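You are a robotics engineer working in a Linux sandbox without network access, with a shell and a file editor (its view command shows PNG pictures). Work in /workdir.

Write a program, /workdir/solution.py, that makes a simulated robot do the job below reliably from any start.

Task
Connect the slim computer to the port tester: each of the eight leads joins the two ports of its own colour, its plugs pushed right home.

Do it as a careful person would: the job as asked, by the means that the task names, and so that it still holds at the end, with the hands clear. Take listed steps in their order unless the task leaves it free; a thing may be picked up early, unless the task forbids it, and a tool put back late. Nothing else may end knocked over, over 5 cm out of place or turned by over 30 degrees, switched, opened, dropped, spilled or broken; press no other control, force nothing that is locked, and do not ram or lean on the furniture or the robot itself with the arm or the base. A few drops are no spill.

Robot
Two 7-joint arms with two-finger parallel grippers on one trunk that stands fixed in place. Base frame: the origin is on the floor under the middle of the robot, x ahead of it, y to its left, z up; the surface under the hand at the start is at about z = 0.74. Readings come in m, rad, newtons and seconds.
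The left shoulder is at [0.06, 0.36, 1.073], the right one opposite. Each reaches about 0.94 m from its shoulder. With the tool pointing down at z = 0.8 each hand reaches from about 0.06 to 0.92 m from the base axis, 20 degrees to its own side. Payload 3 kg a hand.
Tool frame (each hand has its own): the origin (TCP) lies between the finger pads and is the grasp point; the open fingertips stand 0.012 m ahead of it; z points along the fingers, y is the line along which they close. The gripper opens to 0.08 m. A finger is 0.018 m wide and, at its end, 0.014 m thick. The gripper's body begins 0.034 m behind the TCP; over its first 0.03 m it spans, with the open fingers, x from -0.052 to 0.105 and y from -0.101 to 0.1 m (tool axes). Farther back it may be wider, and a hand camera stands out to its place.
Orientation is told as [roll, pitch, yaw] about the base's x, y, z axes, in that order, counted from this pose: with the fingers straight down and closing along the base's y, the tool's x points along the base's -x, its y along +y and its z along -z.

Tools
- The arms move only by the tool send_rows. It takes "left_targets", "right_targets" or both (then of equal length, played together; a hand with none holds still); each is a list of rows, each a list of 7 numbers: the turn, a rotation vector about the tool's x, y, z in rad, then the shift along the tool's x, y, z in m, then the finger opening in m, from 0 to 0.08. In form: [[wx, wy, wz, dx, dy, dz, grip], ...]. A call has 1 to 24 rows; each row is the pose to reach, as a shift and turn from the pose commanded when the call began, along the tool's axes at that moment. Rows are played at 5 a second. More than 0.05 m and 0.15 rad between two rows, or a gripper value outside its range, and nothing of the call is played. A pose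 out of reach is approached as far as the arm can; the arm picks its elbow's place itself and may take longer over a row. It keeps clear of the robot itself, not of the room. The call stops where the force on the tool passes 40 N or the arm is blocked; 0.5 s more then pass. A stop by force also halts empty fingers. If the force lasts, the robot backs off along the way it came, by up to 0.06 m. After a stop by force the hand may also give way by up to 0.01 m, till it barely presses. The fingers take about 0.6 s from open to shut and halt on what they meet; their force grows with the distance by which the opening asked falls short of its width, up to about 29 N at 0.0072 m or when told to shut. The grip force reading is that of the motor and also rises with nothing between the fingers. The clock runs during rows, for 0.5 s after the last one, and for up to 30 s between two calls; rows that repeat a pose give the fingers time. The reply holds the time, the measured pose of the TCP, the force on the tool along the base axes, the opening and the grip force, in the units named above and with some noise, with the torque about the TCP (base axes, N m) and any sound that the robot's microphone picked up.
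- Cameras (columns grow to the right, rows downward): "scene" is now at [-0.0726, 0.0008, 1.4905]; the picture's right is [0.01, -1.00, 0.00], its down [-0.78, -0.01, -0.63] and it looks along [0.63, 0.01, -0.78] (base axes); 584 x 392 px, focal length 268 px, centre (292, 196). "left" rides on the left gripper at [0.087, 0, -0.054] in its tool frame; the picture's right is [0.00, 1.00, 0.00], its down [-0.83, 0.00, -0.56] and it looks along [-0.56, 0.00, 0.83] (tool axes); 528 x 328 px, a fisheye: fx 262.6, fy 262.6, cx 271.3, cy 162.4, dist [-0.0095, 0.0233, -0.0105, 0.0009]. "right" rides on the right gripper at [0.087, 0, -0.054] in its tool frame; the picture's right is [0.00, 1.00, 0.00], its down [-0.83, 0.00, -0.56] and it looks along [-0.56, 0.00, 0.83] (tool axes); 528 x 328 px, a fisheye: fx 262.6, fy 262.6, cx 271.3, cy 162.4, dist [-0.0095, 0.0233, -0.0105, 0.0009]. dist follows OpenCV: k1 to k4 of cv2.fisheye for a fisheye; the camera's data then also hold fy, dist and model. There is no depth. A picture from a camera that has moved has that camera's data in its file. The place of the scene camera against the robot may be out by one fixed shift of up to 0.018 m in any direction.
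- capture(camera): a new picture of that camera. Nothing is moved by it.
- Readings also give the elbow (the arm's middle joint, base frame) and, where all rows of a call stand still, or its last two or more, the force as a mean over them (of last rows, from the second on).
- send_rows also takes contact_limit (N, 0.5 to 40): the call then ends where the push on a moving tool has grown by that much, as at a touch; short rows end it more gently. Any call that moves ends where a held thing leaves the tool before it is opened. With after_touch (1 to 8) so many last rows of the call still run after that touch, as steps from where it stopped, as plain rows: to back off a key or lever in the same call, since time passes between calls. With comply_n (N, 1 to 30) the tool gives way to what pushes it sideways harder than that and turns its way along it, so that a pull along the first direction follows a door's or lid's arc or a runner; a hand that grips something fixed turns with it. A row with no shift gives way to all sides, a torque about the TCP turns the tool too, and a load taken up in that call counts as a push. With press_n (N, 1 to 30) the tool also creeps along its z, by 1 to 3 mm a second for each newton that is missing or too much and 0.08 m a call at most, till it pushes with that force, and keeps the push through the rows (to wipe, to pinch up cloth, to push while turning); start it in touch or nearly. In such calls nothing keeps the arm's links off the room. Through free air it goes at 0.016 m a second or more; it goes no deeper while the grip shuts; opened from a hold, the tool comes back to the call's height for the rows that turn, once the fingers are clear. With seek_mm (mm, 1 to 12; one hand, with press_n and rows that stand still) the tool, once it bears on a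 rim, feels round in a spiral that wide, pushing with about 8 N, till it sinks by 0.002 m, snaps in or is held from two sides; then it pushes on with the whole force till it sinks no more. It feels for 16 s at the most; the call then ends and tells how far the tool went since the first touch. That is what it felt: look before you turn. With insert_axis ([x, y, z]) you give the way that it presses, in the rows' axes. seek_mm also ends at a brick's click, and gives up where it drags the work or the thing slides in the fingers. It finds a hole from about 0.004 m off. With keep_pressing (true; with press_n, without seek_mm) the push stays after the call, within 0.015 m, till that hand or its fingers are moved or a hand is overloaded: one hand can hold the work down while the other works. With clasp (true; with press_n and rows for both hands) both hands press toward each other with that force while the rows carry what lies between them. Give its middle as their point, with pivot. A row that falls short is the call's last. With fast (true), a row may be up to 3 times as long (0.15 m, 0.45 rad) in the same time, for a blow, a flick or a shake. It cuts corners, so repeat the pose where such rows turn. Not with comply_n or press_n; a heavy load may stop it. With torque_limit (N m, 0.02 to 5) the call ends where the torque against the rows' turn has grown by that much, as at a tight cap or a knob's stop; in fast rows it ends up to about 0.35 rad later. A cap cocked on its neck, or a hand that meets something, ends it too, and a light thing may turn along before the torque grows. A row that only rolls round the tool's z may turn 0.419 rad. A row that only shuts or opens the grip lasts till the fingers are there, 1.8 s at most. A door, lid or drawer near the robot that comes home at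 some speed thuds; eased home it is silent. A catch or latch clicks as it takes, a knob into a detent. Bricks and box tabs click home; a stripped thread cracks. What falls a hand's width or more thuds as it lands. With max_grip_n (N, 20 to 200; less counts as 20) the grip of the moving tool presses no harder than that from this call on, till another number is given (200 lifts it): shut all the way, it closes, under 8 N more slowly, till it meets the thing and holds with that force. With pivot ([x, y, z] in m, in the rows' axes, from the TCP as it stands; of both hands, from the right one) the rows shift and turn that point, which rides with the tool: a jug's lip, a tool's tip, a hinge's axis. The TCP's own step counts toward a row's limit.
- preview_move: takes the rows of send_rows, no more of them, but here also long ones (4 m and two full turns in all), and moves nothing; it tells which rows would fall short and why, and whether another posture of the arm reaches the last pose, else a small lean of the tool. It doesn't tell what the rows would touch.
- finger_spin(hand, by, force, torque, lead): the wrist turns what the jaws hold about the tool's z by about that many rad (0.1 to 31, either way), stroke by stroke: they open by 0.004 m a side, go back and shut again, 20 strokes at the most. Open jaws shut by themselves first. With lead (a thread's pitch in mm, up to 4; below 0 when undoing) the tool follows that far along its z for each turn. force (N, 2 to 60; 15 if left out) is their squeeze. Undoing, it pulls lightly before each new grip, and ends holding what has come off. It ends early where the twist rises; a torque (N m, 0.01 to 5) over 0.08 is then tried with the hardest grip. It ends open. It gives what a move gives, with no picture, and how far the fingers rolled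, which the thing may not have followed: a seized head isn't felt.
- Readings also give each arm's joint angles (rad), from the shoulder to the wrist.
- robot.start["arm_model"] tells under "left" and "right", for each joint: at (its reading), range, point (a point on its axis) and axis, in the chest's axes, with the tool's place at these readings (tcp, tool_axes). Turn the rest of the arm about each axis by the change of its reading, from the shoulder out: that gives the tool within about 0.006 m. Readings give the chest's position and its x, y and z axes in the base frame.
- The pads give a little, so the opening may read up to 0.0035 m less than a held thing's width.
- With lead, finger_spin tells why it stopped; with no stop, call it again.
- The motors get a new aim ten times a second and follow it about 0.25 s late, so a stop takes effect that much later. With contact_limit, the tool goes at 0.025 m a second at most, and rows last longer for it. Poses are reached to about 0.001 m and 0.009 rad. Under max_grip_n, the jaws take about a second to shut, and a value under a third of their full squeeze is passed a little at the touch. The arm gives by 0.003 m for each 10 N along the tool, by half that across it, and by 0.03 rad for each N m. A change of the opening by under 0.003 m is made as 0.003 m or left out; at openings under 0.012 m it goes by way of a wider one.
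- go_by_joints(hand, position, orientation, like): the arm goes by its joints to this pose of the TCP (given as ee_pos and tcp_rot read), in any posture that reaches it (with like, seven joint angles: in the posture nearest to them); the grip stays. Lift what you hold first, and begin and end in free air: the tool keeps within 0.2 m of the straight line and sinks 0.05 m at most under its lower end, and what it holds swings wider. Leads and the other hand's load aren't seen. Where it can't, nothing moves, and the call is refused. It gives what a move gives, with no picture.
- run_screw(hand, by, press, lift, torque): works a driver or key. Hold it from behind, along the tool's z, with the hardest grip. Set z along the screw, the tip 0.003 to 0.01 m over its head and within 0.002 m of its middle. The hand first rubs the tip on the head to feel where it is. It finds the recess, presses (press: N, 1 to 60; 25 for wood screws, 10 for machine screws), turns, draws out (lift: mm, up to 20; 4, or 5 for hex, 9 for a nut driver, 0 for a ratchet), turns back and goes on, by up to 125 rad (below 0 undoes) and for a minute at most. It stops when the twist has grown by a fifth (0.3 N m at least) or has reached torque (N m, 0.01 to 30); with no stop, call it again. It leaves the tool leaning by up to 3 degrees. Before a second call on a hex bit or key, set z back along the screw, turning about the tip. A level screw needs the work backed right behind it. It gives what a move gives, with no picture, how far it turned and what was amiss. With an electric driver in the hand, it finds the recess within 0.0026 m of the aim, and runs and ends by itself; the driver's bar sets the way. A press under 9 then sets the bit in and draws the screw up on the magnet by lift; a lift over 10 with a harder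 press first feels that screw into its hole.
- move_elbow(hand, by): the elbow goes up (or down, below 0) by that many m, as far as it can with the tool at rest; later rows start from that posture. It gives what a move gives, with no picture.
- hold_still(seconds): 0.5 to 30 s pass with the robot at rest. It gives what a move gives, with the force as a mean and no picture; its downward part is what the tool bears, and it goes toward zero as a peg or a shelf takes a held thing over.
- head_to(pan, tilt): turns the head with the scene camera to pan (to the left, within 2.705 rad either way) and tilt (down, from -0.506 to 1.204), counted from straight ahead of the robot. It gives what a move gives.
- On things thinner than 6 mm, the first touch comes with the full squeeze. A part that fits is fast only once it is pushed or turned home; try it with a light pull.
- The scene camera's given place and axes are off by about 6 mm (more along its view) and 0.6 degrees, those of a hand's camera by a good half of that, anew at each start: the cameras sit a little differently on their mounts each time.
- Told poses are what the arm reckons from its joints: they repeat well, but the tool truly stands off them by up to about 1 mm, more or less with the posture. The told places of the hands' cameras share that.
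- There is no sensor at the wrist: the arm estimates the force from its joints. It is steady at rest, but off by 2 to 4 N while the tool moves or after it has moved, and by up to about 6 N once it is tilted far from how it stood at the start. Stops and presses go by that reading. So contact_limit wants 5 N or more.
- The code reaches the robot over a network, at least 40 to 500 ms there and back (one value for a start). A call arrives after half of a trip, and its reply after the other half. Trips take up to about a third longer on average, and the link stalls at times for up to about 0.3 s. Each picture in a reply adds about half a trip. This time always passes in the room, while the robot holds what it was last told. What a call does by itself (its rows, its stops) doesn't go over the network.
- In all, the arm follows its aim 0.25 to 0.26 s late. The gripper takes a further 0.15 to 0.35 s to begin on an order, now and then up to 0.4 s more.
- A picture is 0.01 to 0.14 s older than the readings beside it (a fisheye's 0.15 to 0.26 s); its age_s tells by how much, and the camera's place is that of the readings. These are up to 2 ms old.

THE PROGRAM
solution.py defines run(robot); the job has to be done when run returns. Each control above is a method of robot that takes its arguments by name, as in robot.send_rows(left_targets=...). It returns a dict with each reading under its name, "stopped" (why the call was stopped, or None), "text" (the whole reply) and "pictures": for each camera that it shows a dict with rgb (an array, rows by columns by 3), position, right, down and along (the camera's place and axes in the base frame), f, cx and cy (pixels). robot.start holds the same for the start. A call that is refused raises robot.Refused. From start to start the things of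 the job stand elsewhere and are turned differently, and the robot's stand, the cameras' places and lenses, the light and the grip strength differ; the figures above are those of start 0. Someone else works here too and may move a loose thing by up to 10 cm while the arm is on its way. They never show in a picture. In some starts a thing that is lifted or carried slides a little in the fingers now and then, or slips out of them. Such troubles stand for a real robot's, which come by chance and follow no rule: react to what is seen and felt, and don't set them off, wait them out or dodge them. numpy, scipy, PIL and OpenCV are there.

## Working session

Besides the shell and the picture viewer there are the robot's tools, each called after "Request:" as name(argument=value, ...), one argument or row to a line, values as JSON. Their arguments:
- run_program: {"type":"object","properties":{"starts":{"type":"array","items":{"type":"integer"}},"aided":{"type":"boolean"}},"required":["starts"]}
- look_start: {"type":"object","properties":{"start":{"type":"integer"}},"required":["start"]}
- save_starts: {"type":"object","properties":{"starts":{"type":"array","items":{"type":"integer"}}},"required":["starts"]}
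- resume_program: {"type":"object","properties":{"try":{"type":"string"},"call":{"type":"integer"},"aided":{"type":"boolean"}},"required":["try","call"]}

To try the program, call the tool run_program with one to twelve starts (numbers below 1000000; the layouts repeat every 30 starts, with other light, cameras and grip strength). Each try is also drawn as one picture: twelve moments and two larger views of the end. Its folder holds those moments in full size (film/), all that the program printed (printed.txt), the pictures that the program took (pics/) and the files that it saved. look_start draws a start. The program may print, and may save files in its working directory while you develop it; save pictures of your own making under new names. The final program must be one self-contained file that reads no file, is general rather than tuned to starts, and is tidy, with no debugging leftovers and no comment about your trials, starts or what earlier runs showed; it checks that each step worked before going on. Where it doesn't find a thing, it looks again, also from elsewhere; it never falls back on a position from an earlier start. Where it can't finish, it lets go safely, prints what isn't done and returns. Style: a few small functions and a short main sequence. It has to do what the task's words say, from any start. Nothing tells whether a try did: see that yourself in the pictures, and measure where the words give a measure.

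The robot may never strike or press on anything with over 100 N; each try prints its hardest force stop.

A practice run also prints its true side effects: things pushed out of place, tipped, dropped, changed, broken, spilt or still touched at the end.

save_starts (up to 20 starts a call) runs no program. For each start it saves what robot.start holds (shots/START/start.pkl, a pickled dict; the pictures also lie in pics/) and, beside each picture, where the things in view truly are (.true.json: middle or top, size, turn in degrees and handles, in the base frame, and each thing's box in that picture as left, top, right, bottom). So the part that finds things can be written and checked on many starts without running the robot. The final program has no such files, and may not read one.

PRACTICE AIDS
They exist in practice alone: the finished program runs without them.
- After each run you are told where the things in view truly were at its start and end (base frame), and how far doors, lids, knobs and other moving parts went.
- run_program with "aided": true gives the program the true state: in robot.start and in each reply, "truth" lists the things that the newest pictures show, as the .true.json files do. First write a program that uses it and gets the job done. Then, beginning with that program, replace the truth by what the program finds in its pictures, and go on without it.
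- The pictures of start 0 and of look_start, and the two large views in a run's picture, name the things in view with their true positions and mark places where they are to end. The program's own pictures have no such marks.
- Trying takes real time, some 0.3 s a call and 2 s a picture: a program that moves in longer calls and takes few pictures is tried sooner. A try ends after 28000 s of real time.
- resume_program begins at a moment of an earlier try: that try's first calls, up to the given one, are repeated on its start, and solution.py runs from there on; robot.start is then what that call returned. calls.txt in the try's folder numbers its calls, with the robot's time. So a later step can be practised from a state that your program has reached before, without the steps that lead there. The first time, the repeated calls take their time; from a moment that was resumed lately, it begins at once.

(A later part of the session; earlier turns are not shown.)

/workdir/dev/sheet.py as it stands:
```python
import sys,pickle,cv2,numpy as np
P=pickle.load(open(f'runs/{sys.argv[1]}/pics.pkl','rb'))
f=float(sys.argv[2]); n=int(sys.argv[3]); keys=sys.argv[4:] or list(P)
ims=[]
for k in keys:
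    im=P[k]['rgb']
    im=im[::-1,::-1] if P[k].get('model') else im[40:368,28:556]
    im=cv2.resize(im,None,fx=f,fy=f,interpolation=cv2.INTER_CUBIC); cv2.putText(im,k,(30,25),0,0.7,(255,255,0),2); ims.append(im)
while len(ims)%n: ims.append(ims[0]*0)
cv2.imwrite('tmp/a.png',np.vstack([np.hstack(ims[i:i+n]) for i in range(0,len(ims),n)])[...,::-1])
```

```bash
cd /workdir; cut -c1-420 runs/012_start67/log.txt | sed 's/; the commanded pose is now the measured one//; s/the [a-z]* tool went since the first touch/went/; s/stopped in row . ([a-z]* hand)//'
```

```text
[17 t=21 p8] left 5.815918 blaredbluwhiyelgrepinora [-0.0027 -0.0016  0.0075 -0.0047 -0.0016 -0.0022] [ 0.6683  0.1626  0.7804  0.0004 -0.0005 -0.018 ] 0.14931842739114876
[34 t=42 p16] right 5.6979656 blublayelredpinwhioragre [ 0.0002 -0.0024  0.003  -0.0051 -0.001  -0.0054] [ 0.6688 -0.1338  0.7814  0.0008  0.0079 -0.0115] 0.2095584479963138
[50 t=63 p22]    reply: : the force on the tool changed by as much as was asked; the commanded pose now lies on the row's line, as far along as the tool got
[51 t=65 p22] pick left white True : the force on the tool changed by as much as was asked; the commanded pose now lies on the row's line, as far along as the tool got 0.0052 [-0.3  0.3 -0.5] [ 0.038  -0.0111 -0.002 ]
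[57 t=72 p25] refit 108 [0.1 0.  0.1 2.2 0.  2.2]
[57 t=72 p25] try white (0, 0, 0, 0)
[59 t=75 p25]    front [-12.    0.4  -1.5] F [-1.3  1.5  0. ] w 0.0052
[60 t=90 p25]    reply: went: [0.0128, 0.0007, -0.0206] | : it sank and bears again, or is held from two sides
[60 t=90 p25]    sought [  2.4   0.2 -24.7] F [-3.9  1.5  0.5] w 0.0048
[62 t=91 p26]    pull [  0.7   0.2 -24.2] F [-0.9  0.7  0.2] w 0.0048
[63 t=94 p26] try white (0, 2.5, 0, 0)
[65 t=96 p26]    front [-10.3   0.2   2.7] F [-0.2  0.3  0. ] w 0.0048
[66 t=98 p26]    reply: : the held thing left the tool
[66 t=98 p26]    sought [7.8 0.1 2.7] F [-1.4  1.7  0.2] w 0.0
[68 t=100 p27]    pull [3.8 0.4 2.5] F [-0.1  1.6  0.5] w 0.0
[69 t=102 p27] try white (0, 0, 7, 0)
[71 t=104 p27]    front [-11.9  -0.1   1.3] F [-1.1  0.  -0.5] w 0.0
[72 t=125 p27]    reply: went: [0.0, -0.0033, -0.0014]
[72 t=125 p27]    sought [27.7 -2.5 -4.4] F [-8.2 -1.6  5.2] w 0.0
[74 t=126 p28]    pull [25.9 -1.4 -5.6] F [-1.4  1.7  0.6] w 0.0
[75 t=128 p28] try white (0, 0, 0, 8)
[77 t=131 p28]    front [-10.1   1.7  -0.8] F [-1.9 -0.7 -0.2] w 0.0
[78 t=144 p28]    reply: went: [0.0003, -0.0051, -0.0033] | : the force on the tool passed its limit at 40 N (the readings are from after the stop)
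[78 t=144 p28]    sought [31.8 -4.  -4.2] F [-4.9  0.7  0.4] w 0.0
[80 t=145 p29]    pull [28.3 -3.9 -4.2] F [0.  1.3 1.1] w 0.0
[81 t=148 p29] try white (0, 0, -7, 0)
[83 t=150 p29]    front [-11.7  -0.   -1.7] F [ 0.8  1.7 -1. ] w 0.0
[84 t=169 p29]    reply: went: [0.0, 0.0072, 0.0083]
[84 t=169 p29]    sought [33.   7.6 11.7] F [-8.9  0.8 -0.9] w 0.0
[86 t=170 p30]    pull [32.9  8.7 14.4] F [-1.9  0.5 -0.3] w 0.0
[87 t=172 p30] try white (0, 0, 0, 0)
[89 t=175 p30]    front [-8.8  0.9  2.6] F [-1.4  1.  -0.6] w 0.0
[90 t=195 p30]    reply: went: [0.0, -0.0022, 0.0]
[90 t=195 p30]    sought [32.6 -1.9  3.5] F [-6.2 -1.3  2. ] w 0.0
[92 t=196 p31]    pull [29.8 -1.6  2.5] F [-0.2  1.7 -0.5] w 0.0
[111 t=226 p37]    reply: : the force on the tool changed by as much as was asked; the commanded pose now lies on the row's line, as far along as the tool got
[112 t=228 p37] pick left red True : the force on the tool changed by as much as was asked; the commanded pose now lies on the row's line, as far along as the tool got 0.0 [ 0.1  1.  -0.8] [ 0.0355 -0.0178  0.012 ]
[118 t=234 p40] refit 40 [ 3.9 -2.2  0.1 -4.9  1.9  6. ]
[118 t=234 p40] try red (0, 0, 0, 0)
[120 t=237 p40]    front [-12.2   0.1  -0.9] F [-1.9  1.2 -0.3] w 0.0
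[121 t=255 p40]    reply: went: [0.0, -0.0093, -0.0024]
[121 t=255 p40]    sought [26.4 -9.4 -2.8] F [-7.8 -0.2  3.5] w 0.0
[123 t=257 p41]    pull [23.5 -9.6 -4.8] F [-0.3 -0.1 -0.7] w 0.0
[124 t=259 p41] try red (0, 2.5, 0, 0)
[126 t=261 p41]    front [-11.2   0.2   0.4] F [-1.8  0.1  0.4] w 0.0
[127 t=279 p41]    reply: went: [0.0001, -0.005, -0.0013] | : the force on the tool passed its limit at 40 N (the readings are from after the stop)
[127 t=279 p41]    sought [26.7 -4.3  0. ] F [-5.7  1.7  0.8] w 0.0096
[129 t=280 p42]    pull [23.7 -4.6  0.1] F [-1.7  0.7 -0.8] w 0.0
[130 t=282 p42] try red (0, 0, 7, 0)
[132 t=284 p42]    front [-11.2   0.1   0.9] F [-1.6 -0.3 -0.5] w 0.0
[133 t=305 p42]    reply: went: [-0.0005, -0.0035, -0.0025]
[133 t=305 p42]    sought [22.6 -3.4 -4.4] F [-8.9 -0.5  2.2] w 0.0
[135 t=306 p43]    pull [20.8 -1.5 -4. ] F [-1.5  0.8 -1.1] w 0.0
[136 t=308 p43] try red (0, 0, 0, 8)
[138 t=311 p43]    front [-10.1   2.1  -0.8] F [-1.1  0.6  0.1] w 0.0
[139 t=331 p43]    reply: went: [-0.0001, -0.0013, -0.0023]
[139 t=331 p43]    sought [26.5  0.4 -2.8] F [-6.4 -0.8  3. ] w 0.0
[141 t=332 p44]    pull [23.4  0.5 -3.8] F [-1.4  1.5 -1. ] w 0.0
[142 t=334 p44] try red (0, 0, -7, 0)
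[144 t=337 p44]    front [-10.8   0.2  -2.3] F [-0.6  0.3  0.1] w 0.0
[145 t=357 p44]    reply: went: [-0.0001, -0.0027, 0.0069]
[145 t=357 p44]    sought [27.7 -2.3  8.5] F [-9.   1.5  2. ] w 0.0
[147 t=358 p45]    pull [26.7 -2.4  9. ] F [-0.5  1.   0.1] w 0.0
[148 t=360 p45] try red (0, 0, 0, 0)
[150 t=363 p45]    front [-9.7  0.1  0.5] F [-0.2 -0.5  0. ] w 0.0
[151 t=371 p45]    reply: went: [0.0001, -0.0025, 0.001] | : the force on the tool passed its limit at 40 N (the readings are from after the stop)
[151 t=371 p45]    sought [26.9 -2.6  2.1] F [-1.4 -0.2  0.6] w 0.0
[153 t=372 p46]    pull [23.2 -2.6  1.7] F [-0.3 -0.1  1.4] w 0.0
[173 t=404 p52] pick right yellow False None 0.0141 [-1.7  0.9  0.6] [ 0.0155 -0.009   0.005 ]
[179 t=411 p55] refit 127 [ 0.1 -0.2 -0.   0.4  0.7  0.7]
[179 t=411 p55] try yellow (0, 0, 0, 0)
[181 t=414 p55]    front [-19.    0.   -0.9] F [-0.5 -1.  -0.9] w 0.0141
[182 t=418 p55]    reply: went: [0.0106, 0.0002, 0.0006] | heard: snap | : it sank and bears again, or is held from two sides
[182 t=418 p55]    sought [0.2 0.4 0.1] F [-1.6 -0.4  2. ] w 0.0141
[184 t=419 p56]    pull [-1.3  0.2  0.1] F [ 8.3  1.7 -1.7] w 0.0141
[185 t=422 p56]    reply: heard: pop
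[185 t=422 p56] try yellow (0, 2.5, 0, 0)
[187 t=424 p56]    front [-16.6  -0.1   2.2] F [-0.5  0.4 -1.1] w 0.0141
[188 t=428 p56]    reply: went: [0.0093, 0.0003, 0.0002] | heard: snap | : it sank and bears again, or is held from two sides
[188 t=428 p56]    sought [0.6 0.4 0.5] F [-4.6 -0.3  3.1] w 0.0141
[190 t=429 p57]    pull [0.4 0.3 0.6] F [ 5.8  2.2 -2.3] w 0.0141
[191 t=431 p57]    reply: heard: pop
[191 t=431 p57] try yellow (0, 0, 7, 0)
[193 t=434 p57]    front [-16.3   0.    1.7] F [-1.   0.9 -0.1] w 0.0141
[194 t=444 p57]    reply: went: [0.0031, 0.0, -0.0001] | : it sank and bears again, or is held from two sides
[194 t=444 p57]    sought [-6.1  0.4  1.4] F [-0.8  0.8  0.2] w 0.0141
[196 t=446 p58]    pull [-6.2  0.4  1.4] F [ 8.1  2.6 -2.9] w 0.0141
[197 t=448 p58] try yellow (0, 0, 0, 8)
[199 t=450 p58]    front [-16.7   0.5  -0. ] F [-0.7 -0.4  0.5] w 0.0141
[200 t=459 p58]    reply: went: [0.0004, 0.0005, 0.0016] | : it sank and bears again, or is held from two sides
[200 t=459 p58]    sought [-11.9  -0.5   0.8] F [-3.5 -0.3  1.1] w 0.0141
[202 t=460 p59]    pull [-14.5  -0.7   0.5] F [ 0.5 -0.2 -0.1] w 0.0141
[203 t=463 p59] try yellow (0, 0, -7, 0)
[205 t=465 p59]    front [-16.2  -0.2  -3.4] F [-0.6 -0.1 -0.5] w 0.0141
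[206 t=470 p59]    reply: went: [0.0142, 0.0001, 0.0046] | heard: snap | : it sank and bears again, or is held from two sides
[206 t=470 p59]    sought [ 0.9 -0.   0.1] F [-3.   0.8 -0.7] w 0.0141
[208 t=472 p60]    pull [ 0.7 -0.1  0.1] F [ 7.6  2.8 -4.2] w 0.0141
[209 t=474 p60]    reply: heard: pop
[209 t=474 p60] try yellow (0, 0, 0, 0)
[211 t=476 p60]    front [-17.1  -0.1  -0.6] F [-0.9  0.8  0.1] w 0.0141
[212 t=480 p60]    reply: went: [0.0101, 0.0002, 0.0005] | heard: snap | : it sank and bears again, or is held from two sides
[212 t=480 p60]    sought [1.7 0.6 0.1] F [-1.8 -0.4  1. ] w 0.0141
[214 t=481 p61]    pull [0.7 0.5 0.3] F [ 7.3  1.7 -2.4] w 0.0141
[215 t=484 p61]    reply: heard: pop
[234 t=514 p67] pick right black True None 0.0056 [-1.1  0.4  0.9] [ 0.0398 -0.0074 -0.001 ]
[240 t=521 p70] refit 107 [ 1.2  0.6 -0.   1.2 -0.3 -5.1]
[240 t=521 p70] try black (0, 0, 0, 0)
[242 t=524 p70]    front [-13.6   0.4  -0.1] F [-0.8  0.3 -0.4] w 0.0059
[243 t=541 p70]    reply: went: [0.0016, -0.0006, 0.0021]
[243 t=541 p70]    sought [-4.8 -0.8 -1. ] F [-8.8  2.3  0.6] w 0.0052
[245 t=542 p71]    pull [-4.9 -2.5  0.6] F [-0.3  2.5 -0.7] w 0.0052
[246 t=545 p71] try black (0, 2.5, 0, 0)
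[248 t=547 p71]    front [-9.3 -2.3  3.9] F [-1.4  0.5 -1.3] w 0.0052
[249 t=558 p71]    reply: went: [0.0051, 0.0023, -0.0077] | : it sank and bears again, or is held from two sides
[249 t=558 p71]    sought [-4.2  0.7 -6.1] F [-1.9 -0.5 -0.7] w 0.0056
[251 t=559 p72]    pull [-4.9  0.1 -4.6] F [ 4.9 -0.9  0.6] w 0.0056
[252 t=561 p72] try black (0, 0, 7, 0)
[254 t=564 p72]    front [-12.9  -0.2   0.6] F [0.  0.  0.5] w 0.0056
[255 t=581 p72]    reply: went: [0.0029, -0.0039, -0.0023]
[255 t=581 p72]    sought [-6.8 -3.8 -2.8] F [-4.8  0.9  0.1] w 0.0052
[257 t=582 p73]    pull [-7.2 -4.9 -1. ] F [ 1.6 -0.2  0.5] w 0.0052
[258 t=585 p73] try black (0, 0, 0, 8)
[260 t=587 p73]    front [-10.7  -1.3   1.1] F [-0.3  0.6  0.4] w 0.0052
[261 t=590 p73]    reply: went: [0.0177, -0.0006, 0.0001] | : the held thing left the tool
[261 t=590 p73]    sought [14.5 -0.8 -0.6] F [ 0.2 -0.1 -0.1] w 0.0
[263 t=592 p74]    pull [11.  -0.9 -0.6] F [ 0.7  0.  -0.6] w 0.0
[264 t=594 p74] try black (0, 0, -7, 0)
[266 t=596 p74]    front [-12.6   0.   -2.3] F [-1.3  0.5  0.4] w 0.0
[267 t=609 p74]    sought [21.3  1.1  2.9] F [-9.5  0.8 -0.3] w 0.0
[269 t=610 p75]    pull [19.8 -0.2  2.5] F [-0.5  1.  -0.5] w 0.0
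[270 t=613 p75] try black (0, 0, 0, 0)
[272 t=615 p75]    front [-10.9  -1.1   0.2] F [-2.   0.6  0.5] w 0.0
[273 t=623 p75]    reply: went: [0.0003, -0.0027, -0.0001] | : the force on the tool passed its limit at 40 N (the readings are from after the stop)
[273 t=623 p75]    sought [30.7 -4.4  1. ] F [-4.8 -2.5  0.4] w 0.0
[275 t=624 p76]    pull [27.1 -3.1  1.3] F [-0.1 -0.6 -0.3] w 0.0
```

```bash
cd /workdir; python3 dev/sheet.py 012_start67 1.0 3 21 22 23 24 25 36 37 67 68 69 70 71
```

```text
(no output)
```

View /workdir/tmp/a.png

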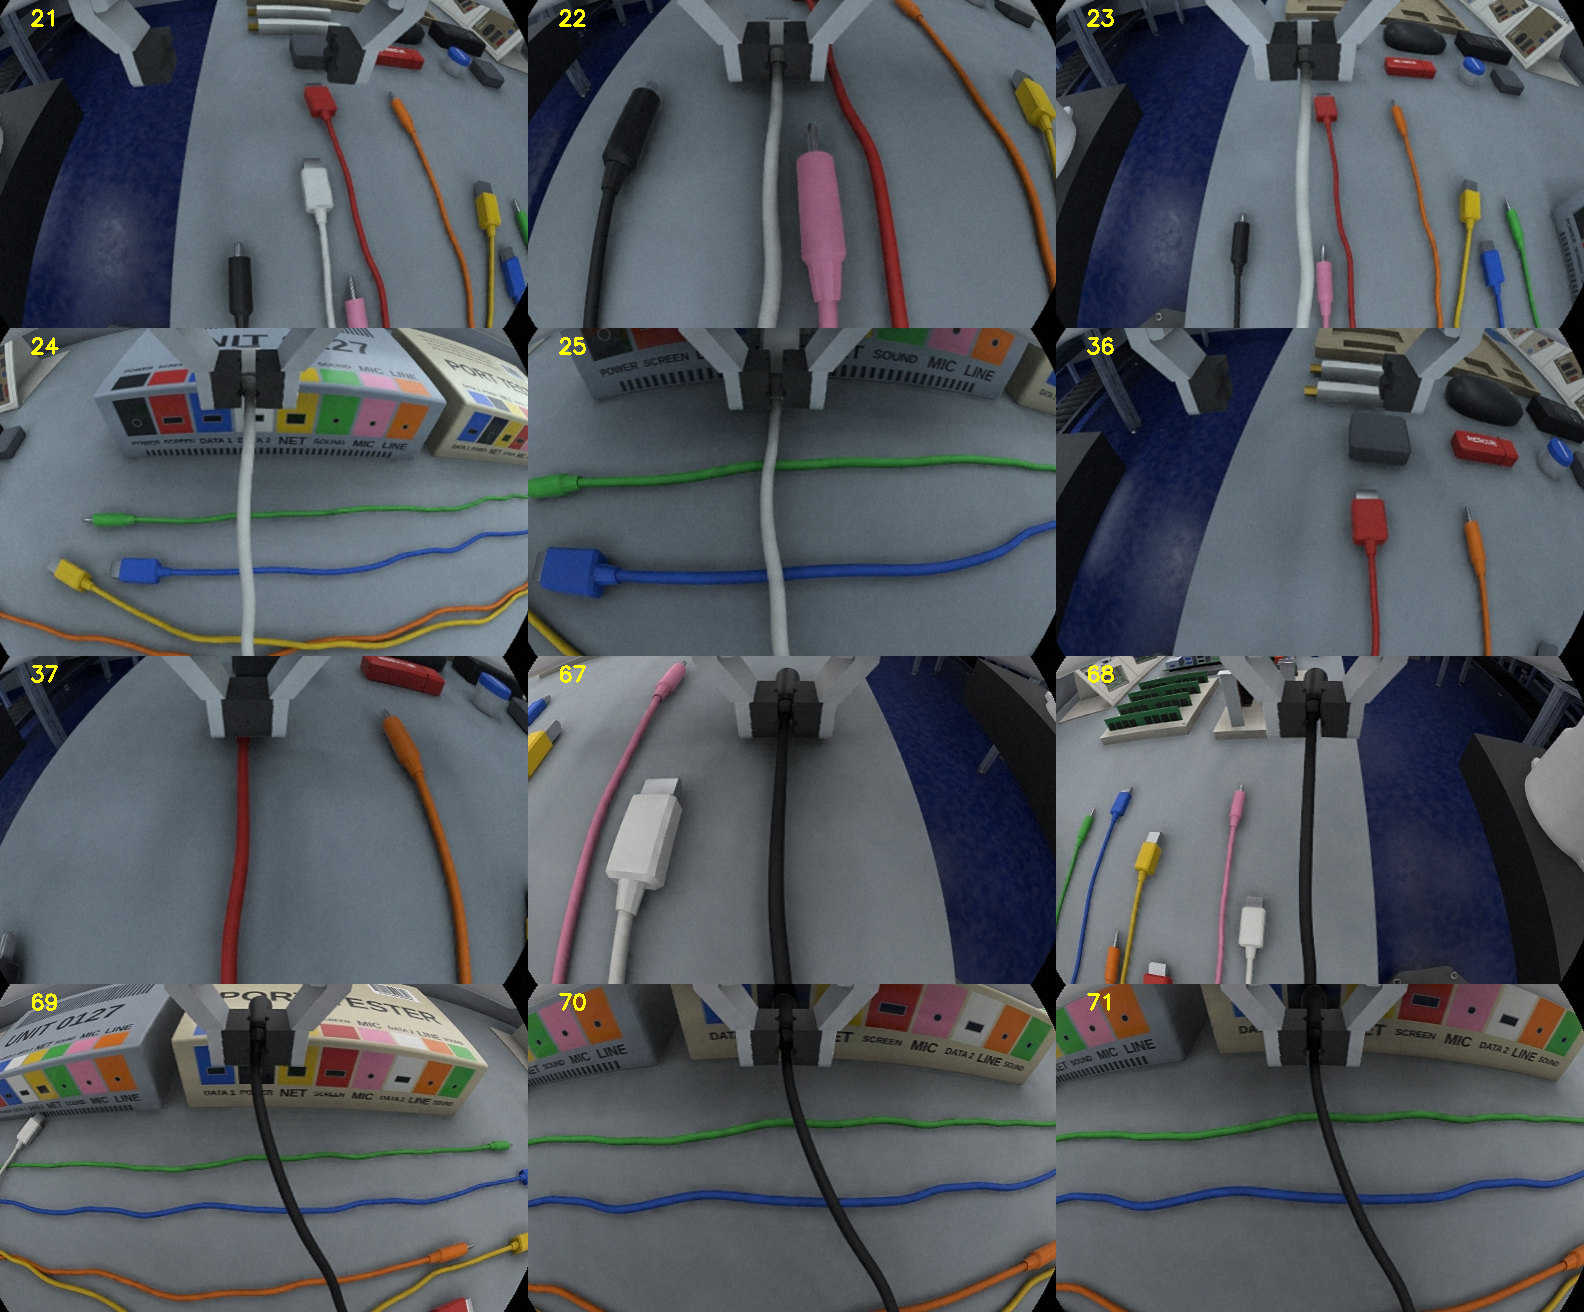

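```bash
cd /workdir && ls dev runs && cat dev/p1_core.py dev/p2_box.py
```

```text
dev:
base.py
dbg.py
e1.py
e2.py
e3.py
ecommon.py
exp.py
mk.sh
motion.py
p1_core.py
p2_box.py
p3_plug.py
p4_hand.py
p5_work.py
sheet.py
t_box.py
t_fit.py
t_hue.py
t_plan.py
t_plugs.py
v0.py

runs:
002_start1
003_start0
004_start0
005_start0
006_start0
007_start0
008_start30
008_start31
008_start32
008_start33
008_start34
008_start35
008_start36
008_start37
008_start38
008_start39
008_start40
008_start41
009_start31
009_start33
009_start34
010_start31
010_start34
010_start38
011_start37
012_start67
"""Join a computer and a port tester with eight colour-coded leads.

Lengths are in metres and poses are 4 x 4 matrices in the base frame. A box's frame lies in
the middle of its row of ports, x into the box and z up. A plug's frame lies on its shoulder
(where the body meets the metal tip), x toward the tip: when it is home, it is the port's frame.
"""
from collections import namedtuple

import cv2
import numpy as np
from scipy.ndimage import gaussian_filter1d, percentile_filter
from scipy.optimize import linear_sum_assignment
from scipy.spatial.transform import Rotation

TABLE = 0.74
PORT_HEIGHT, PORT_PITCH = 0.042, 0.03
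BOX_WIDTH, BOX_DEPTH, BOX_HEIGHT = 0.266, 0.16, 0.072
PATCH_SIDE, PATCH_LOW, PATCH_HIGH = 0.01355, -0.014, 0.023
RELIEF, CABLE, LEAD = 0.008, 0.004, 0.56
FINGER_THICK, FINGER_WIDE, FINGER_TIP, OPEN = 0.014, 0.018, 0.012, 0.08

Kind = namedtuple("Kind", "tint width height body tip round")
KINDS = {
    "black": Kind((0.34, 0.33, 0.33), 0.012, 0.012, 0.030, 0.010, True),
    "red": Kind((1.34, 0.42, 0.38), 0.020, 0.011, 0.028, 0.009, False),
    "blue": Kind((0.38, 0.63, 1.23), 0.016, 0.009, 0.028, 0.009, False),
    "white": Kind((1.55, 1.49, 1.41), 0.016, 0.009, 0.028, 0.009, False),
    "yellow": Kind((1.62, 1.32, 0.31), 0.015, 0.013, 0.025, 0.014, False),
    "green": Kind((0.58, 1.16, 0.52), 0.010, 0.010, 0.026, 0.014, True),
    "pink": Kind((1.52, 0.98, 1.14), 0.010, 0.010, 0.026, 0.014, True),
    "orange": Kind((1.53, 0.80, 0.32), 0.010, 0.010, 0.026, 0.014, True),
}
COLOURS = list(KINDS)
FINGERS_DOWN = np.diag([-1.0, 1.0, -1.0, 1.0])


# ---------------------------------------------------------------- geometry

def pose(x=0.0, y=0.0, z=0.0, roll=0.0, pitch=0.0, yaw=0.0):
    m = np.eye(4)
    m[:3, :3] = Rotation.from_euler("xyz", [roll, pitch, yaw]).as_matrix()
    m[:3, 3] = x, y, z
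    return m


def twist(change):
    """The pose of a shift (three numbers) and a rotation vector (three more)."""
    m = np.eye(4)
    m[:3, :3] = cv2.Rodrigues(np.array(change[3:], float))[0]
    m[:3, 3] = change[:3]
    return m


def between(a, b):
    """The shift and rotation vector that lead from pose a to pose b, in a's axes."""
    m = np.linalg.inv(a) @ b
    return np.r_[m[:3, 3], Rotation.from_matrix(m[:3, :3]).as_rotvec()]


def place(frame, points):
    return np.asarray(points, float) @ frame[:3, :3].T + frame[:3, 3]


def local(frame, points):
    return (np.asarray(points, float) - frame[:3, 3]) @ frame[:3, :3]


def heading(frame):
    return np.arctan2(frame[1, 0], frame[0, 0])


def level(frame):
    return pose(*frame[:3, 3], yaw=heading(frame))


def grid(xs, ys, zs):
    return np.stack(np.meshgrid(xs, ys, zs, indexing="ij"), -1).reshape(-1, 3)


def solve(misfit, spread, start=None, rounds=4):
    """Robust least squares for parameters that are expected within +-spread of zero."""
    spread = np.asarray(spread, float)
    x = np.zeros(len(spread)) if start is None else start / spread
    for _ in range(rounds):
        r = misfit(x * spread)
        slope = np.stack([(misfit((x + e) * spread) - r) * 1e3 for e in np.eye(len(x)) * 1e-3], 1)
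        weighted = slope / (1 + (r / 2) ** 2)[:, None]
        x = x - np.linalg.solve(slope.T @ weighted + np.eye(len(x)), weighted.T @ r + x)
    return x * spread


# ---------------------------------------------------------------- pictures

class View:
    """A hand camera's picture; `mount` corrects the told place of the camera."""

    def __init__(self, picture, mount):
        self.lens = picture
        self.rgb = picture["rgb"].astype(np.float32)
        axes = np.array([picture["right"], picture["down"], picture["along"]]).T
        self.told = pose(*picture["position"])
        self.told[:3, :3] = Rotation.from_matrix(axes).as_matrix()
        self.frame = self.told @ twist(mount)

    def project(self, points):
        p, k = local(self.frame, points), self.lens["dist"]
        r = np.hypot(p[..., 0], p[..., 1]) + 1e-12
        t = np.arctan2(r, p[..., 2])
        gain = t * np.polyval([k[3], k[2], k[1], k[0], 1], t * t) / r
        focal, centre = [self.lens["f"], self.lens["fy"]], [self.lens["cx"], self.lens["cy"]]
        return p[..., :2] * gain[..., None] * focal + centre

    def shows(self, pixels):
        height, width = self.rgb.shape[:2]
        u, v = pixels[..., 0], pixels[..., 1]
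        inside_lens = np.hypot(u - self.lens["cx"], v - self.lens["cy"]) < 1.03 * self.lens["f"]
        return inside_lens & (u > 2) & (u < width - 3) & (v > 2) & (v < height - 3)

    def sample(self, pixels):
        rows = pixels.reshape(len(pixels), -1, 2).astype(np.float32)
        return cv2.remap(self.rgb, rows, None, cv2.INTER_CUBIC).reshape(*pixels.shape[:-1], 3)

    def colour_at(self, points):
        return self.sample(self.project(points))


def ramp(value, zero, one):
    return np.clip((value - zero) / (one - zero), 0, 1)


def chroma(rgb):
    """Hue and saturation as the angle and length of a complex number."""
    return np.asarray(rgb, np.float32) @ np.exp(2j * np.pi / 3 * np.arange(3)).astype(np.complex64)


def likeness(rgb, grey):
    """How much each pixel looks like each lead's colour, given the table's grey."""
    seen = rgb / grey
    tints = np.array([kind.tint for kind in KINDS.values()], np.float32)
    shade = np.clip(seen.max(-1, keepdims=True) / 0.9, 0.45, 1)
    share = chroma(seen)[..., None] / chroma(tints) / shade
    like = ramp(abs(np.angle(share)), 0.27, 0.14) * ramp(abs(share), 0.15, 0.75)
    white = np.minimum(KINDS["white"].tint[0], 255 / grey[..., 0]).clip(1.08) - 1
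    dull = ramp(abs(chroma(seen)) / (seen.mean(-1) + 0.3), 0.22, 0.14)
    like[..., COLOURS.index("white")] = dull * ramp((seen[..., 0] - 1) / white, 0.25, 0.7)
    like[..., COLOURS.index("black")] = dull * ramp(seen.mean(-1), 0.62, 0.42)
    return like.astype(np.float32)


def table_grey(rgb):
    """The commonest dull colour among the given pixels."""
    rgb = rgb.reshape(-1, 3)
    dull = rgb[(np.ptp(rgb, axis=1) < 0.3 * rgb.max(1)) & (rgb.max(1) > 45)]
    return np.median(dull, 0) if len(dull) else np.full(3, 128, np.float32)


# ---------------------------------------------------------------- the two boxes

SLOTS = np.array([(0, (3.5 - slot) * PORT_PITCH, 0) for slot in range(8)])
TOP = BOX_HEIGHT - PORT_HEIGHT
ON_PATCH = grid([0], [-0.009, 0.009], [-0.009, 0.008, 0.018])
OFF_PATCH = np.array([(0, 0, -0.02), (0, 0, 0.027), (0.027, 0, TOP)])
LOOSE_BOX = [3e-3, 3e-3, 3e-3, 5e-3, 5e-3, 0.02]
BOX_VIEWS = [(-0.05, 0, 0.13), (-0.03, 0, 0.06), (-0.06, -0.02, 0.07, 0, 0, 0.7), (-0.06, 0.02, 0.07, 0, 0, -0.7),
             (-0.05, 0, 0.09, 0, -0.4), (-0.06, 0, 0.09, 0.45, -0.1), (-0.06, 0, 0.09, -0.45, -0.1)]


def spot_box(view, near, wide=False):
    """The frame of the row of eight coloured patches near a frame, and how many it matched."""
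    grey = table_grey(view.rgb[20:200])
    like = np.delete(likeness(view.rgb, grey), COLOURS.index("white"), -1)
    like = cv2.GaussianBlur(like, (0, 0), 1.5)
    marks = SLOTS[:, None] + np.vstack([ON_PATCH, [(0.009, 0, TOP)], OFF_PATCH])
    weights = np.r_[np.full(7, 1 / 7), np.full(3, -1 / 5)].astype(np.float32)
    for reach, turn, count in [(0.16, 0.36, 37)] * wide + [(0.016, 0.09, 11), (0.004, 0.02, 7)]:
        shifts = grid(*[np.linspace(-reach, reach, count)] * 2, [0])
        best = (-np.inf, near)
        for yaw in np.linspace(-turn, turn, 9):
            frame = near @ pose(yaw=yaw)
            pixels = view.project(place(frame, shifts[:, None, None] + marks))
            u, v = (np.where(view.shows(pixels), pixels[..., i] + 0.5, 0).astype(int) for i in (0, 1))
            score = np.einsum("nspc,p->nsc", like[v, u], weights).max(1).sum(1)
            if score.max() > best[0]:
                best = (score.max(), frame @ pose(*shifts[score.argmax()]))
        near = best[1]
    return near, best[0]


def patch_edges(view, box, reach):
    """Points on the patches' borders (box frame), with the pixel and the normal seen for each."""
    rim = [((0, side * PATCH_SIDE, z), (0, side, 0)) for side in (1, -1) for z in np.linspace(-0.011, 0.02, 6)]
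    rim += [((0, y, z), (0, 0, np.sign(z))) for z in (PATCH_LOW, PATCH_HIGH) for y in np.linspace(-0.01, 0.01, 5)]
    points = (SLOTS[:, None] + [point for point, _ in rim]).reshape(-1, 3)
    outward = np.tile([way for _, way in rim], (8, 1))
    pixels = view.project(place(box, points))
    along = view.project(place(box, points + 1e-3 * np.cross(outward, (1, 0, 0)))) - pixels
    normals = along[:, ::-1] * (1, -1) / np.linalg.norm(along, axis=1, keepdims=True)
    normals *= np.sign(((view.project(place(box, points + 1e-3 * outward)) - pixels) * normals).sum(1))[:, None]
    inside = np.median(view.colour_at(place(box, SLOTS[:, None] + ON_PATCH)), 1).repeat(len(rim), 0)
    steps = np.arange(-reach - 2, reach + 2.1, 0.25)
    profile = view.sample(pixels[:, None] + steps[:, None] * normals[:, None])
    unlike = np.linalg.norm(profile - inside[:, None], axis=2)
    rise = gaussian_filter1d(unlike, 2.5, order=1)
    leaves_patch = unlike[:, :-16] < 0.45 * unlike[:, 16:]
    peak = (rise[:, 8:-8] * leaves_patch * np.exp(-(steps[8:-8] / reach) ** 2)).argmax(1) + 8
    before, top, after = (rise[np.arange(len(peak)), peak + i] for i in (-1, 0, 1))
    offset = steps[peak] + 0.125 * (before - after) / np.minimum(before - 2 * top + after, -1e-6)
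    good = view.shows(pixels) & (top > 1.2) & (top >= np.maximum(before, after)) & (abs(offset) < reach)
    return points[good], (pixels + offset[:, None] * normals)[good], normals[good]


def edge_misfit(view, box, edges):
    points, pixels, normals = edges
    return ((view.project(place(box, points)) - pixels) * normals).sum(1) / 0.25


def fit_box(view, box, spread):
    """The box's frame fitted to one view, and how many edge points bear it out."""
    for reach in (6, 3, 2):
        edges = patch_edges(view, box, reach)
        change = solve(lambda x: edge_misfit(view, box @ twist(x), edges) * 2 / reach,
                       spread)
        box = box @ twist(change)
    return box, int((abs(edge_misfit(view, box, edges)) < 2.5).sum())


def calibrate(pictures, boxes):
    """The camera's mount and the box's frame that agree with all the pictures of it."""
    edges = [patch_edges(View(picture, np.zeros(6)), box, 2) for picture, box in zip(pictures, boxes)]
    views = [View(picture, np.zeros(6)) for picture in pictures]
    guess = pose(*boxes[0][:2, 3], TABLE + PORT_HEIGHT, yaw=heading(boxes[0]))

    def misfit(x):
        for view in views:
            view.frame = view.told @ twist(x[:6])
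        return np.concatenate([edge_misfit(v, guess @ twist(x[6:]), e) for v, e in zip(views, edges)]) / 3

    x = solve(misfit, [4e-3, 4e-3, 8e-3] + [7e-3] * 3 + [0.01, 0.01, 3e-3, 0.01, 0.02, 0.05], rounds=12)
    return x[:6], guess @ twist(x[6:]), np.median(abs(misfit(x))) * 0.75


def port_colours(view, box):
    """Which colour each of the eight ports has."""
    seen = np.median(view.colour_at(place(box, SLOTS[:, None] + ON_PATCH)), 1)
    tints = np.array([kind.tint for kind in KINDS.values()])
    seen, tints = (np.log(c / c.mean(0) + 0.1) for c in (seen, tints))
    return [COLOURS[i] for i in linear_sum_assignment(((seen[:, None] - tints) ** 2).sum(2))[1]]
```

```bash
cd /workdir && cat dev/p3_plug.py dev/p4_hand.py
```

```text
# ---------------------------------------------------------------- the leads

Plug = namedtuple("Plug", "colour frame score")


def hidden_by(view, frame, xs, ys, zs):
    """Which pixels a cuboid covers."""
    mask = np.zeros(view.rgb.shape[:2], np.uint8)
    for low, high in zip(ys[:-1], ys[1:]):
        corners = view.project(place(frame, grid(xs, [low, high], zs)))
        cv2.fillConvexPoly(mask, cv2.convexHull(np.int32(np.round(corners))), 1)
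    return mask > 0


class Plan:
    """A view redrawn from straight above: what colour of lead, if any, lies where on the table."""

    def __init__(self, view, frame, xs, ys, step, hidden):
        self.frame, self.step, self.corner = frame, step, np.array([xs[0], ys[0]])
        xs, ys = np.arange(*xs, step), np.arange(*ys, step)
        self.points = place(frame, grid(xs, ys, [0])).reshape(len(xs), -1, 3)
        pixels = view.project(self.points)
        self.seen = view.shows(pixels)
        u, v = pixels[self.seen].T.astype(int)
        self.seen[self.seen] = ~hidden[v, u]
        self.rgb = np.clip(view.sample(pixels), 0, 255)
        grey = table_grey(self.rgb[self.seen])
        light = np.where(self.seen & (abs(chroma(self.rgb / grey)) < 0.06), self.rgb[..., 0] / grey[0], 1)
        sparse = percentile_filter(light[::8, ::8], 65, 13).clip(0.7, 1.3)
        light = cv2.resize(cv2.blur(sparse, (5, 5)), light.shape[::-1])
        self.like = likeness(self.rgb, light[..., None] * grey) * self.seen[..., None]

    def read(self, layer, points):
        cells = ((local(self.frame, points)[..., 1::-1] - self.corner[::-1]) / self.step).astype(np.float32)
        return cv2.remap(layer, cells.reshape(len(cells), -1, 2), None, cv2.INTER_LINEAR).reshape(points.shape[:-1])

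    def shows(self, plug):
        around = place(plug.frame, grid([-0.04, -0.015, 0.01], [-0.01, 0.01], [0]))
        return self.read(np.float32(self.seen), around).min() > 0.5


def match_plug(plan, colour, middle):
    """The plug that best explains a thick spot of its colour."""
    kind, layer = KINDS[colour], np.ascontiguousarray(plan.like[..., COLOURS.index(colour)])
    xs, half = np.linspace(-kind.body / 2 + 0.002, kind.body / 2 - 0.002, 6), kind.width / 2
    body = grid(xs, np.linspace(0.002 - half, half - 0.002, 3), [0])
    flanks = grid(xs, [-half - 0.005, half + 0.005], [0])
    ahead = grid(kind.body / 2 + np.array([0.005, 0.012, 0.019]), [-0.003, 0, 0.003], [0])
    shoulders = grid(-kind.body / 2 - np.array([0.012, 0.018]), [-0.007, 0.007], [0])
    cable = grid(-kind.body / 2 - np.array([0.008, 0.016, 0.024, 0.032]), [-0.002, 0, 0.002], [0])
    best = Plug(colour, pose(*middle), -1)
    for yaws, reach in ((np.arange(0, 6.28, 0.2), 0.01), (np.linspace(-0.12, 0.12, 9), 0.002)):
        frames = np.array([best.frame @ pose(yaw=yaw) for yaw in yaws])
        shifts = grid(np.linspace(-reach, reach, 9), np.linspace(-0.002, 0.002, 3), [0])

        def found(marks):
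            points = np.einsum("fij,spj->fspi", frames[:, :3, :3], shifts[:, None] + marks) + best.frame[:3, 3]
            return plan.read(layer, points)

        trail = found(cable).reshape(len(yaws), -1, 4, 3).max(-1).mean(-1)
        score = (found(body).mean(-1) + 0.5 * trail - found(flanks).mean(-1)
                 - 0.7 * found(ahead).mean(-1) - 0.5 * found(shoulders).mean(-1))
        i, j = np.unravel_index(score.argmax(), score.shape)
        best = Plug(colour, frames[i] @ pose(*shifts[j]), float(score[i, j]))
    frame = best.frame @ pose(kind.body / 2)
    frame[2, 3] = TABLE + kind.height / 2
    return best._replace(frame=frame)


def find_plugs(plan, colours):
    plugs, cells = [], round(0.03 / plan.step)
    for colour in colours:
        thick = cv2.GaussianBlur(plan.like[..., COLOURS.index(colour)], (0, 0), 0.004 / plan.step)
        for _ in range(12):
            row, column = np.unravel_index(thick.argmax(), thick.shape)
            if thick[row, column] < 0.45:
                break
            plugs.append(match_plug(plan, colour, plan.points[row, column]))
            cv2.circle(thick, (int(column), int(row)), cells, 0, -1)
    return [plug for plug in plugs if plug.score > 0.8 and plan.shows(plug)]


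def plug_corners(kind):
    """The corners of a plug's body: a cylinder or a cuboid, with bevelled edges."""
    if kind.round:
        ring = np.exp(1j * np.arange(16) * np.pi / 8) * kind.width / 2
        return np.array([(x, at.real, at.imag) for x in (-0.0003, 0.0003 - kind.body) for at in ring])
    half = np.array([kind.body, kind.width, kind.height]) / 2
    signs = grid(*[[-1, 1]] * 3)
    return (signs[:, None] * (half - 0.0012 * (1 - np.eye(3)))).reshape(-1, 3) - (kind.body / 2, 0, 0)


def plug_edges(view, plug, reach):
    """Points on the outline of a plug's body (its frame), with the pixel and the normal seen for each."""
    kind = KINDS[plug.colour]
    corners = plug_corners(kind)
    flat = view.project(place(plug.frame, corners))
    ring = cv2.convexHull(np.float32(flat), returnPoints=False)[:, 0]
    ring = np.r_[ring, ring[0]]
    lengths = np.r_[0, np.linalg.norm(np.diff(flat[ring], axis=0), axis=1).cumsum()]
    marks = np.arange(0.5, 64) / 64 * lengths[-1]
    points = np.stack([np.interp(marks, lengths, corners[ring, i]) for i in range(3)], 1)
    along = np.diff(flat[ring], axis=0)[np.searchsorted(lengths, marks) - 1]
    normals = along[:, ::-1] * (1, -1) / np.linalg.norm(along, axis=1, keepdims=True)
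    pixels = view.project(place(plug.frame, points))
    normals *= np.sign(((pixels - flat.mean(0)) * normals).sum(1))[:, None]
    steps = np.arange(-reach, reach + 0.1, 0.25)
    profile = view.sample(pixels[:, None] + steps[:, None] * normals[:, None])
    around = view.colour_at(place(plug.frame, grid(np.linspace(-0.06, 0.03, 12), np.linspace(-0.05, 0.05, 12), [0])))
    light = (profile / table_grey(around)).mean(-1)
    body = {"black": -1.5 * light.clip(0, 0.8), "white": 2 * np.log(light.clip(0.7))}.get(plug.colour)
    if body is None:
        body = likeness(profile, table_grey(around))[..., COLOURS.index(plug.colour)]
    fall = np.maximum(-gaussian_filter1d(body, 2, order=1, mode="nearest"), 1e-6)
    offset = fall ** 4 @ steps / (fall ** 4).sum(1)
    beside_relief = (points[:, 0] > 0.0013 - kind.body) | (abs(points[:, 1]) > 0.0045)
    good = (fall.max(1) > 0.025) & (abs(offset) < 0.8 * reach) & beside_relief
    return points[good], (pixels + offset[:, None] * normals)[good], normals[good]


def fit_plug(views, plug):
    """The plug fitted to its outline in several views; its score is the share of the outline found."""
    fits = [fit_outline(views, plug._replace(frame=plug.frame @ pose(ahead))) for ahead in (0.002, -0.004)]
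    return max(fits, key=lambda fit: fit.score)


def fit_outline(views, plug):
    spread = [3e-3, 3e-3, 2e-3, 1e-4 if KINDS[plug.colour].round else 0.08, 0.06, 0.1, 0.5]
    guess, change = plug.frame, np.zeros(7)
    for reach in (8, 6, 4, 3):
        edges = [plug_edges(view, plug, reach) for view in views]

        def misfit(x):
            return np.concatenate([edge_misfit(v, guess @ twist(x[:6]), e) + 4 * x[6] for v, e in zip(views, edges)]) / reach

        change = solve(misfit, spread, change, rounds=3)
        plug = Plug(plug.colour, guess @ twist(change[:6]), (abs(misfit(change)) < 1.5).sum() / 64 / len(views))
    return plug
# ---------------------------------------------------------------- the hands

class Hand:
    """One arm with its camera and its box. Its frame has x ahead of the camera and z up the hand."""

    def __init__(self, robot, side):
        self.robot, self.side, self.out = robot, side, 1 if side == "left" else -1
        self.mount, self.box, self.order, self.home = np.zeros(6), None, [], set()
        self.grip, self.held = OPEN, None
        self.read(robot.start)
        self.aim = self.tool

    def read(self, reply):
        self.tool = pose(*reply[f"{self.side}_ee_pos"], *reply[f"{self.side}_tcp_rot"])
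        self.force = np.array(reply[f"{self.side}_wrist_force"])
        self.width = reply[f"{self.side}_width"]

    def numbers(self, frame):
        """A pose as six numbers, with the yaw counted within the range of this wrist."""
        roll, pitch, yaw = Rotation.from_matrix(frame[:3, :3]).as_euler("xyz")
        return np.array([*frame[:3, 3], roll, pitch, self.out * (2.5 - (2.5 - self.out * yaw) % (2 * np.pi))])

    def rows(self, frames):
        changes = [between(self.aim @ FINGERS_DOWN, frame @ FINGERS_DOWN) for frame in frames]
        return [[*map(float, change[3:]), *map(float, change[:3]), float(self.grip)] for change in changes]

    def go(self, *frames, **how):
        return move({self: frames}, **how)

    def picture(self):
        return self.robot.capture(camera=self.side)["pictures"][self.side]

    def look(self):
        return View(self.picture(), self.mount)

    def port(self, colour):
        return self.box @ pose(*SLOTS[self.order.index(colour)])


def move(routes, step=0.045, rest=0, **limits):
    """Take each hand through its poses, all in step, and give the last reply."""
    hands = list(routes)
    tracks = {hand: [hand.numbers(hand.aim)] for hand in hands}
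    for goals in zip(*routes.values()):
        legs = {hand: hand.numbers(goal) - tracks[hand][-1] for hand, goal in zip(hands, goals)}
        count = max(int(max(np.linalg.norm(leg[:3]) / step, abs(leg[3:]).sum() / 0.14)) + 1 for leg in legs.values())
        for hand, leg in legs.items():
            tracks[hand] += [tracks[hand][-1] + leg * (i + 1) / count for i in range(count)]
    tracks = {hand: [pose(*at) for at in track[1:] + track[-1:] * rest] for hand, track in tracks.items()}
    for first in range(0, len(tracks[hands[0]]), 24):
        parts = {hand: track[first:first + 24] for hand, track in tracks.items()}
        reply = hands[0].robot.send_rows(**{f"{h.side}_targets": h.rows(part) for h, part in parts.items()}, **limits)
        for hand in hands:
            hand.read(reply)
            hand.aim = hand.tool if reply["stopped"] else parts[hand][-1]
        if reply["stopped"]:
            break
    return reply


def raised(frame, height):
    return pose(z=height) @ frame


def locate_box(view, near):
    """The box's frame from a rough one, which may be a port's pitch out."""
    fits = [fit_box(view, near @ pose(y=slots * PORT_PITCH), LOOSE_BOX) for slots in (-1, 0, 1)]
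    return max(fits, key=lambda fit: fit[1])


def study_box(hand):
    """Find the hand's box, read its colours and calibrate the camera on it."""
    for x, y in ((0.55, 0.16), (0.62, 0.10), (0.48, 0.22), (0.66, 0.2)):
        hand.go(pose(x, hand.out * y, TABLE + 0.26), rest=2)
        box, score = spot_box(hand.look(), pose(x + 0.12, hand.out * y, TABLE + PORT_HEIGHT), wide=True)
        if score > 3 and hand.out * box[1, 3] > 0:
            break
    else:
        return False
    pictures, boxes = [], []
    for stand in BOX_VIEWS:
        hand.go(level(box) @ pose(*stand), rest=2)
        pictures.append(hand.picture())
        view = View(pictures[-1], np.zeros(6))
        if boxes:
            boxes.append(fit_box(view, spot_box(view, boxes[0])[0], LOOSE_BOX)[0])
        else:
            boxes.append(locate_box(view, spot_box(view, box)[0])[0])
            box = pose(*boxes[0][:2, 3], TABLE + PORT_HEIGHT, yaw=heading(boxes[0]))
            hand.order = port_colours(view, boxes[0])
    hand.mount, hand.box, error = calibrate(pictures, boxes)
    print(hand.side, score, "".join(c[:3] for c in hand.order), hand.mount, hand.numbers(hand.box), error)
    return error < 0.3
```

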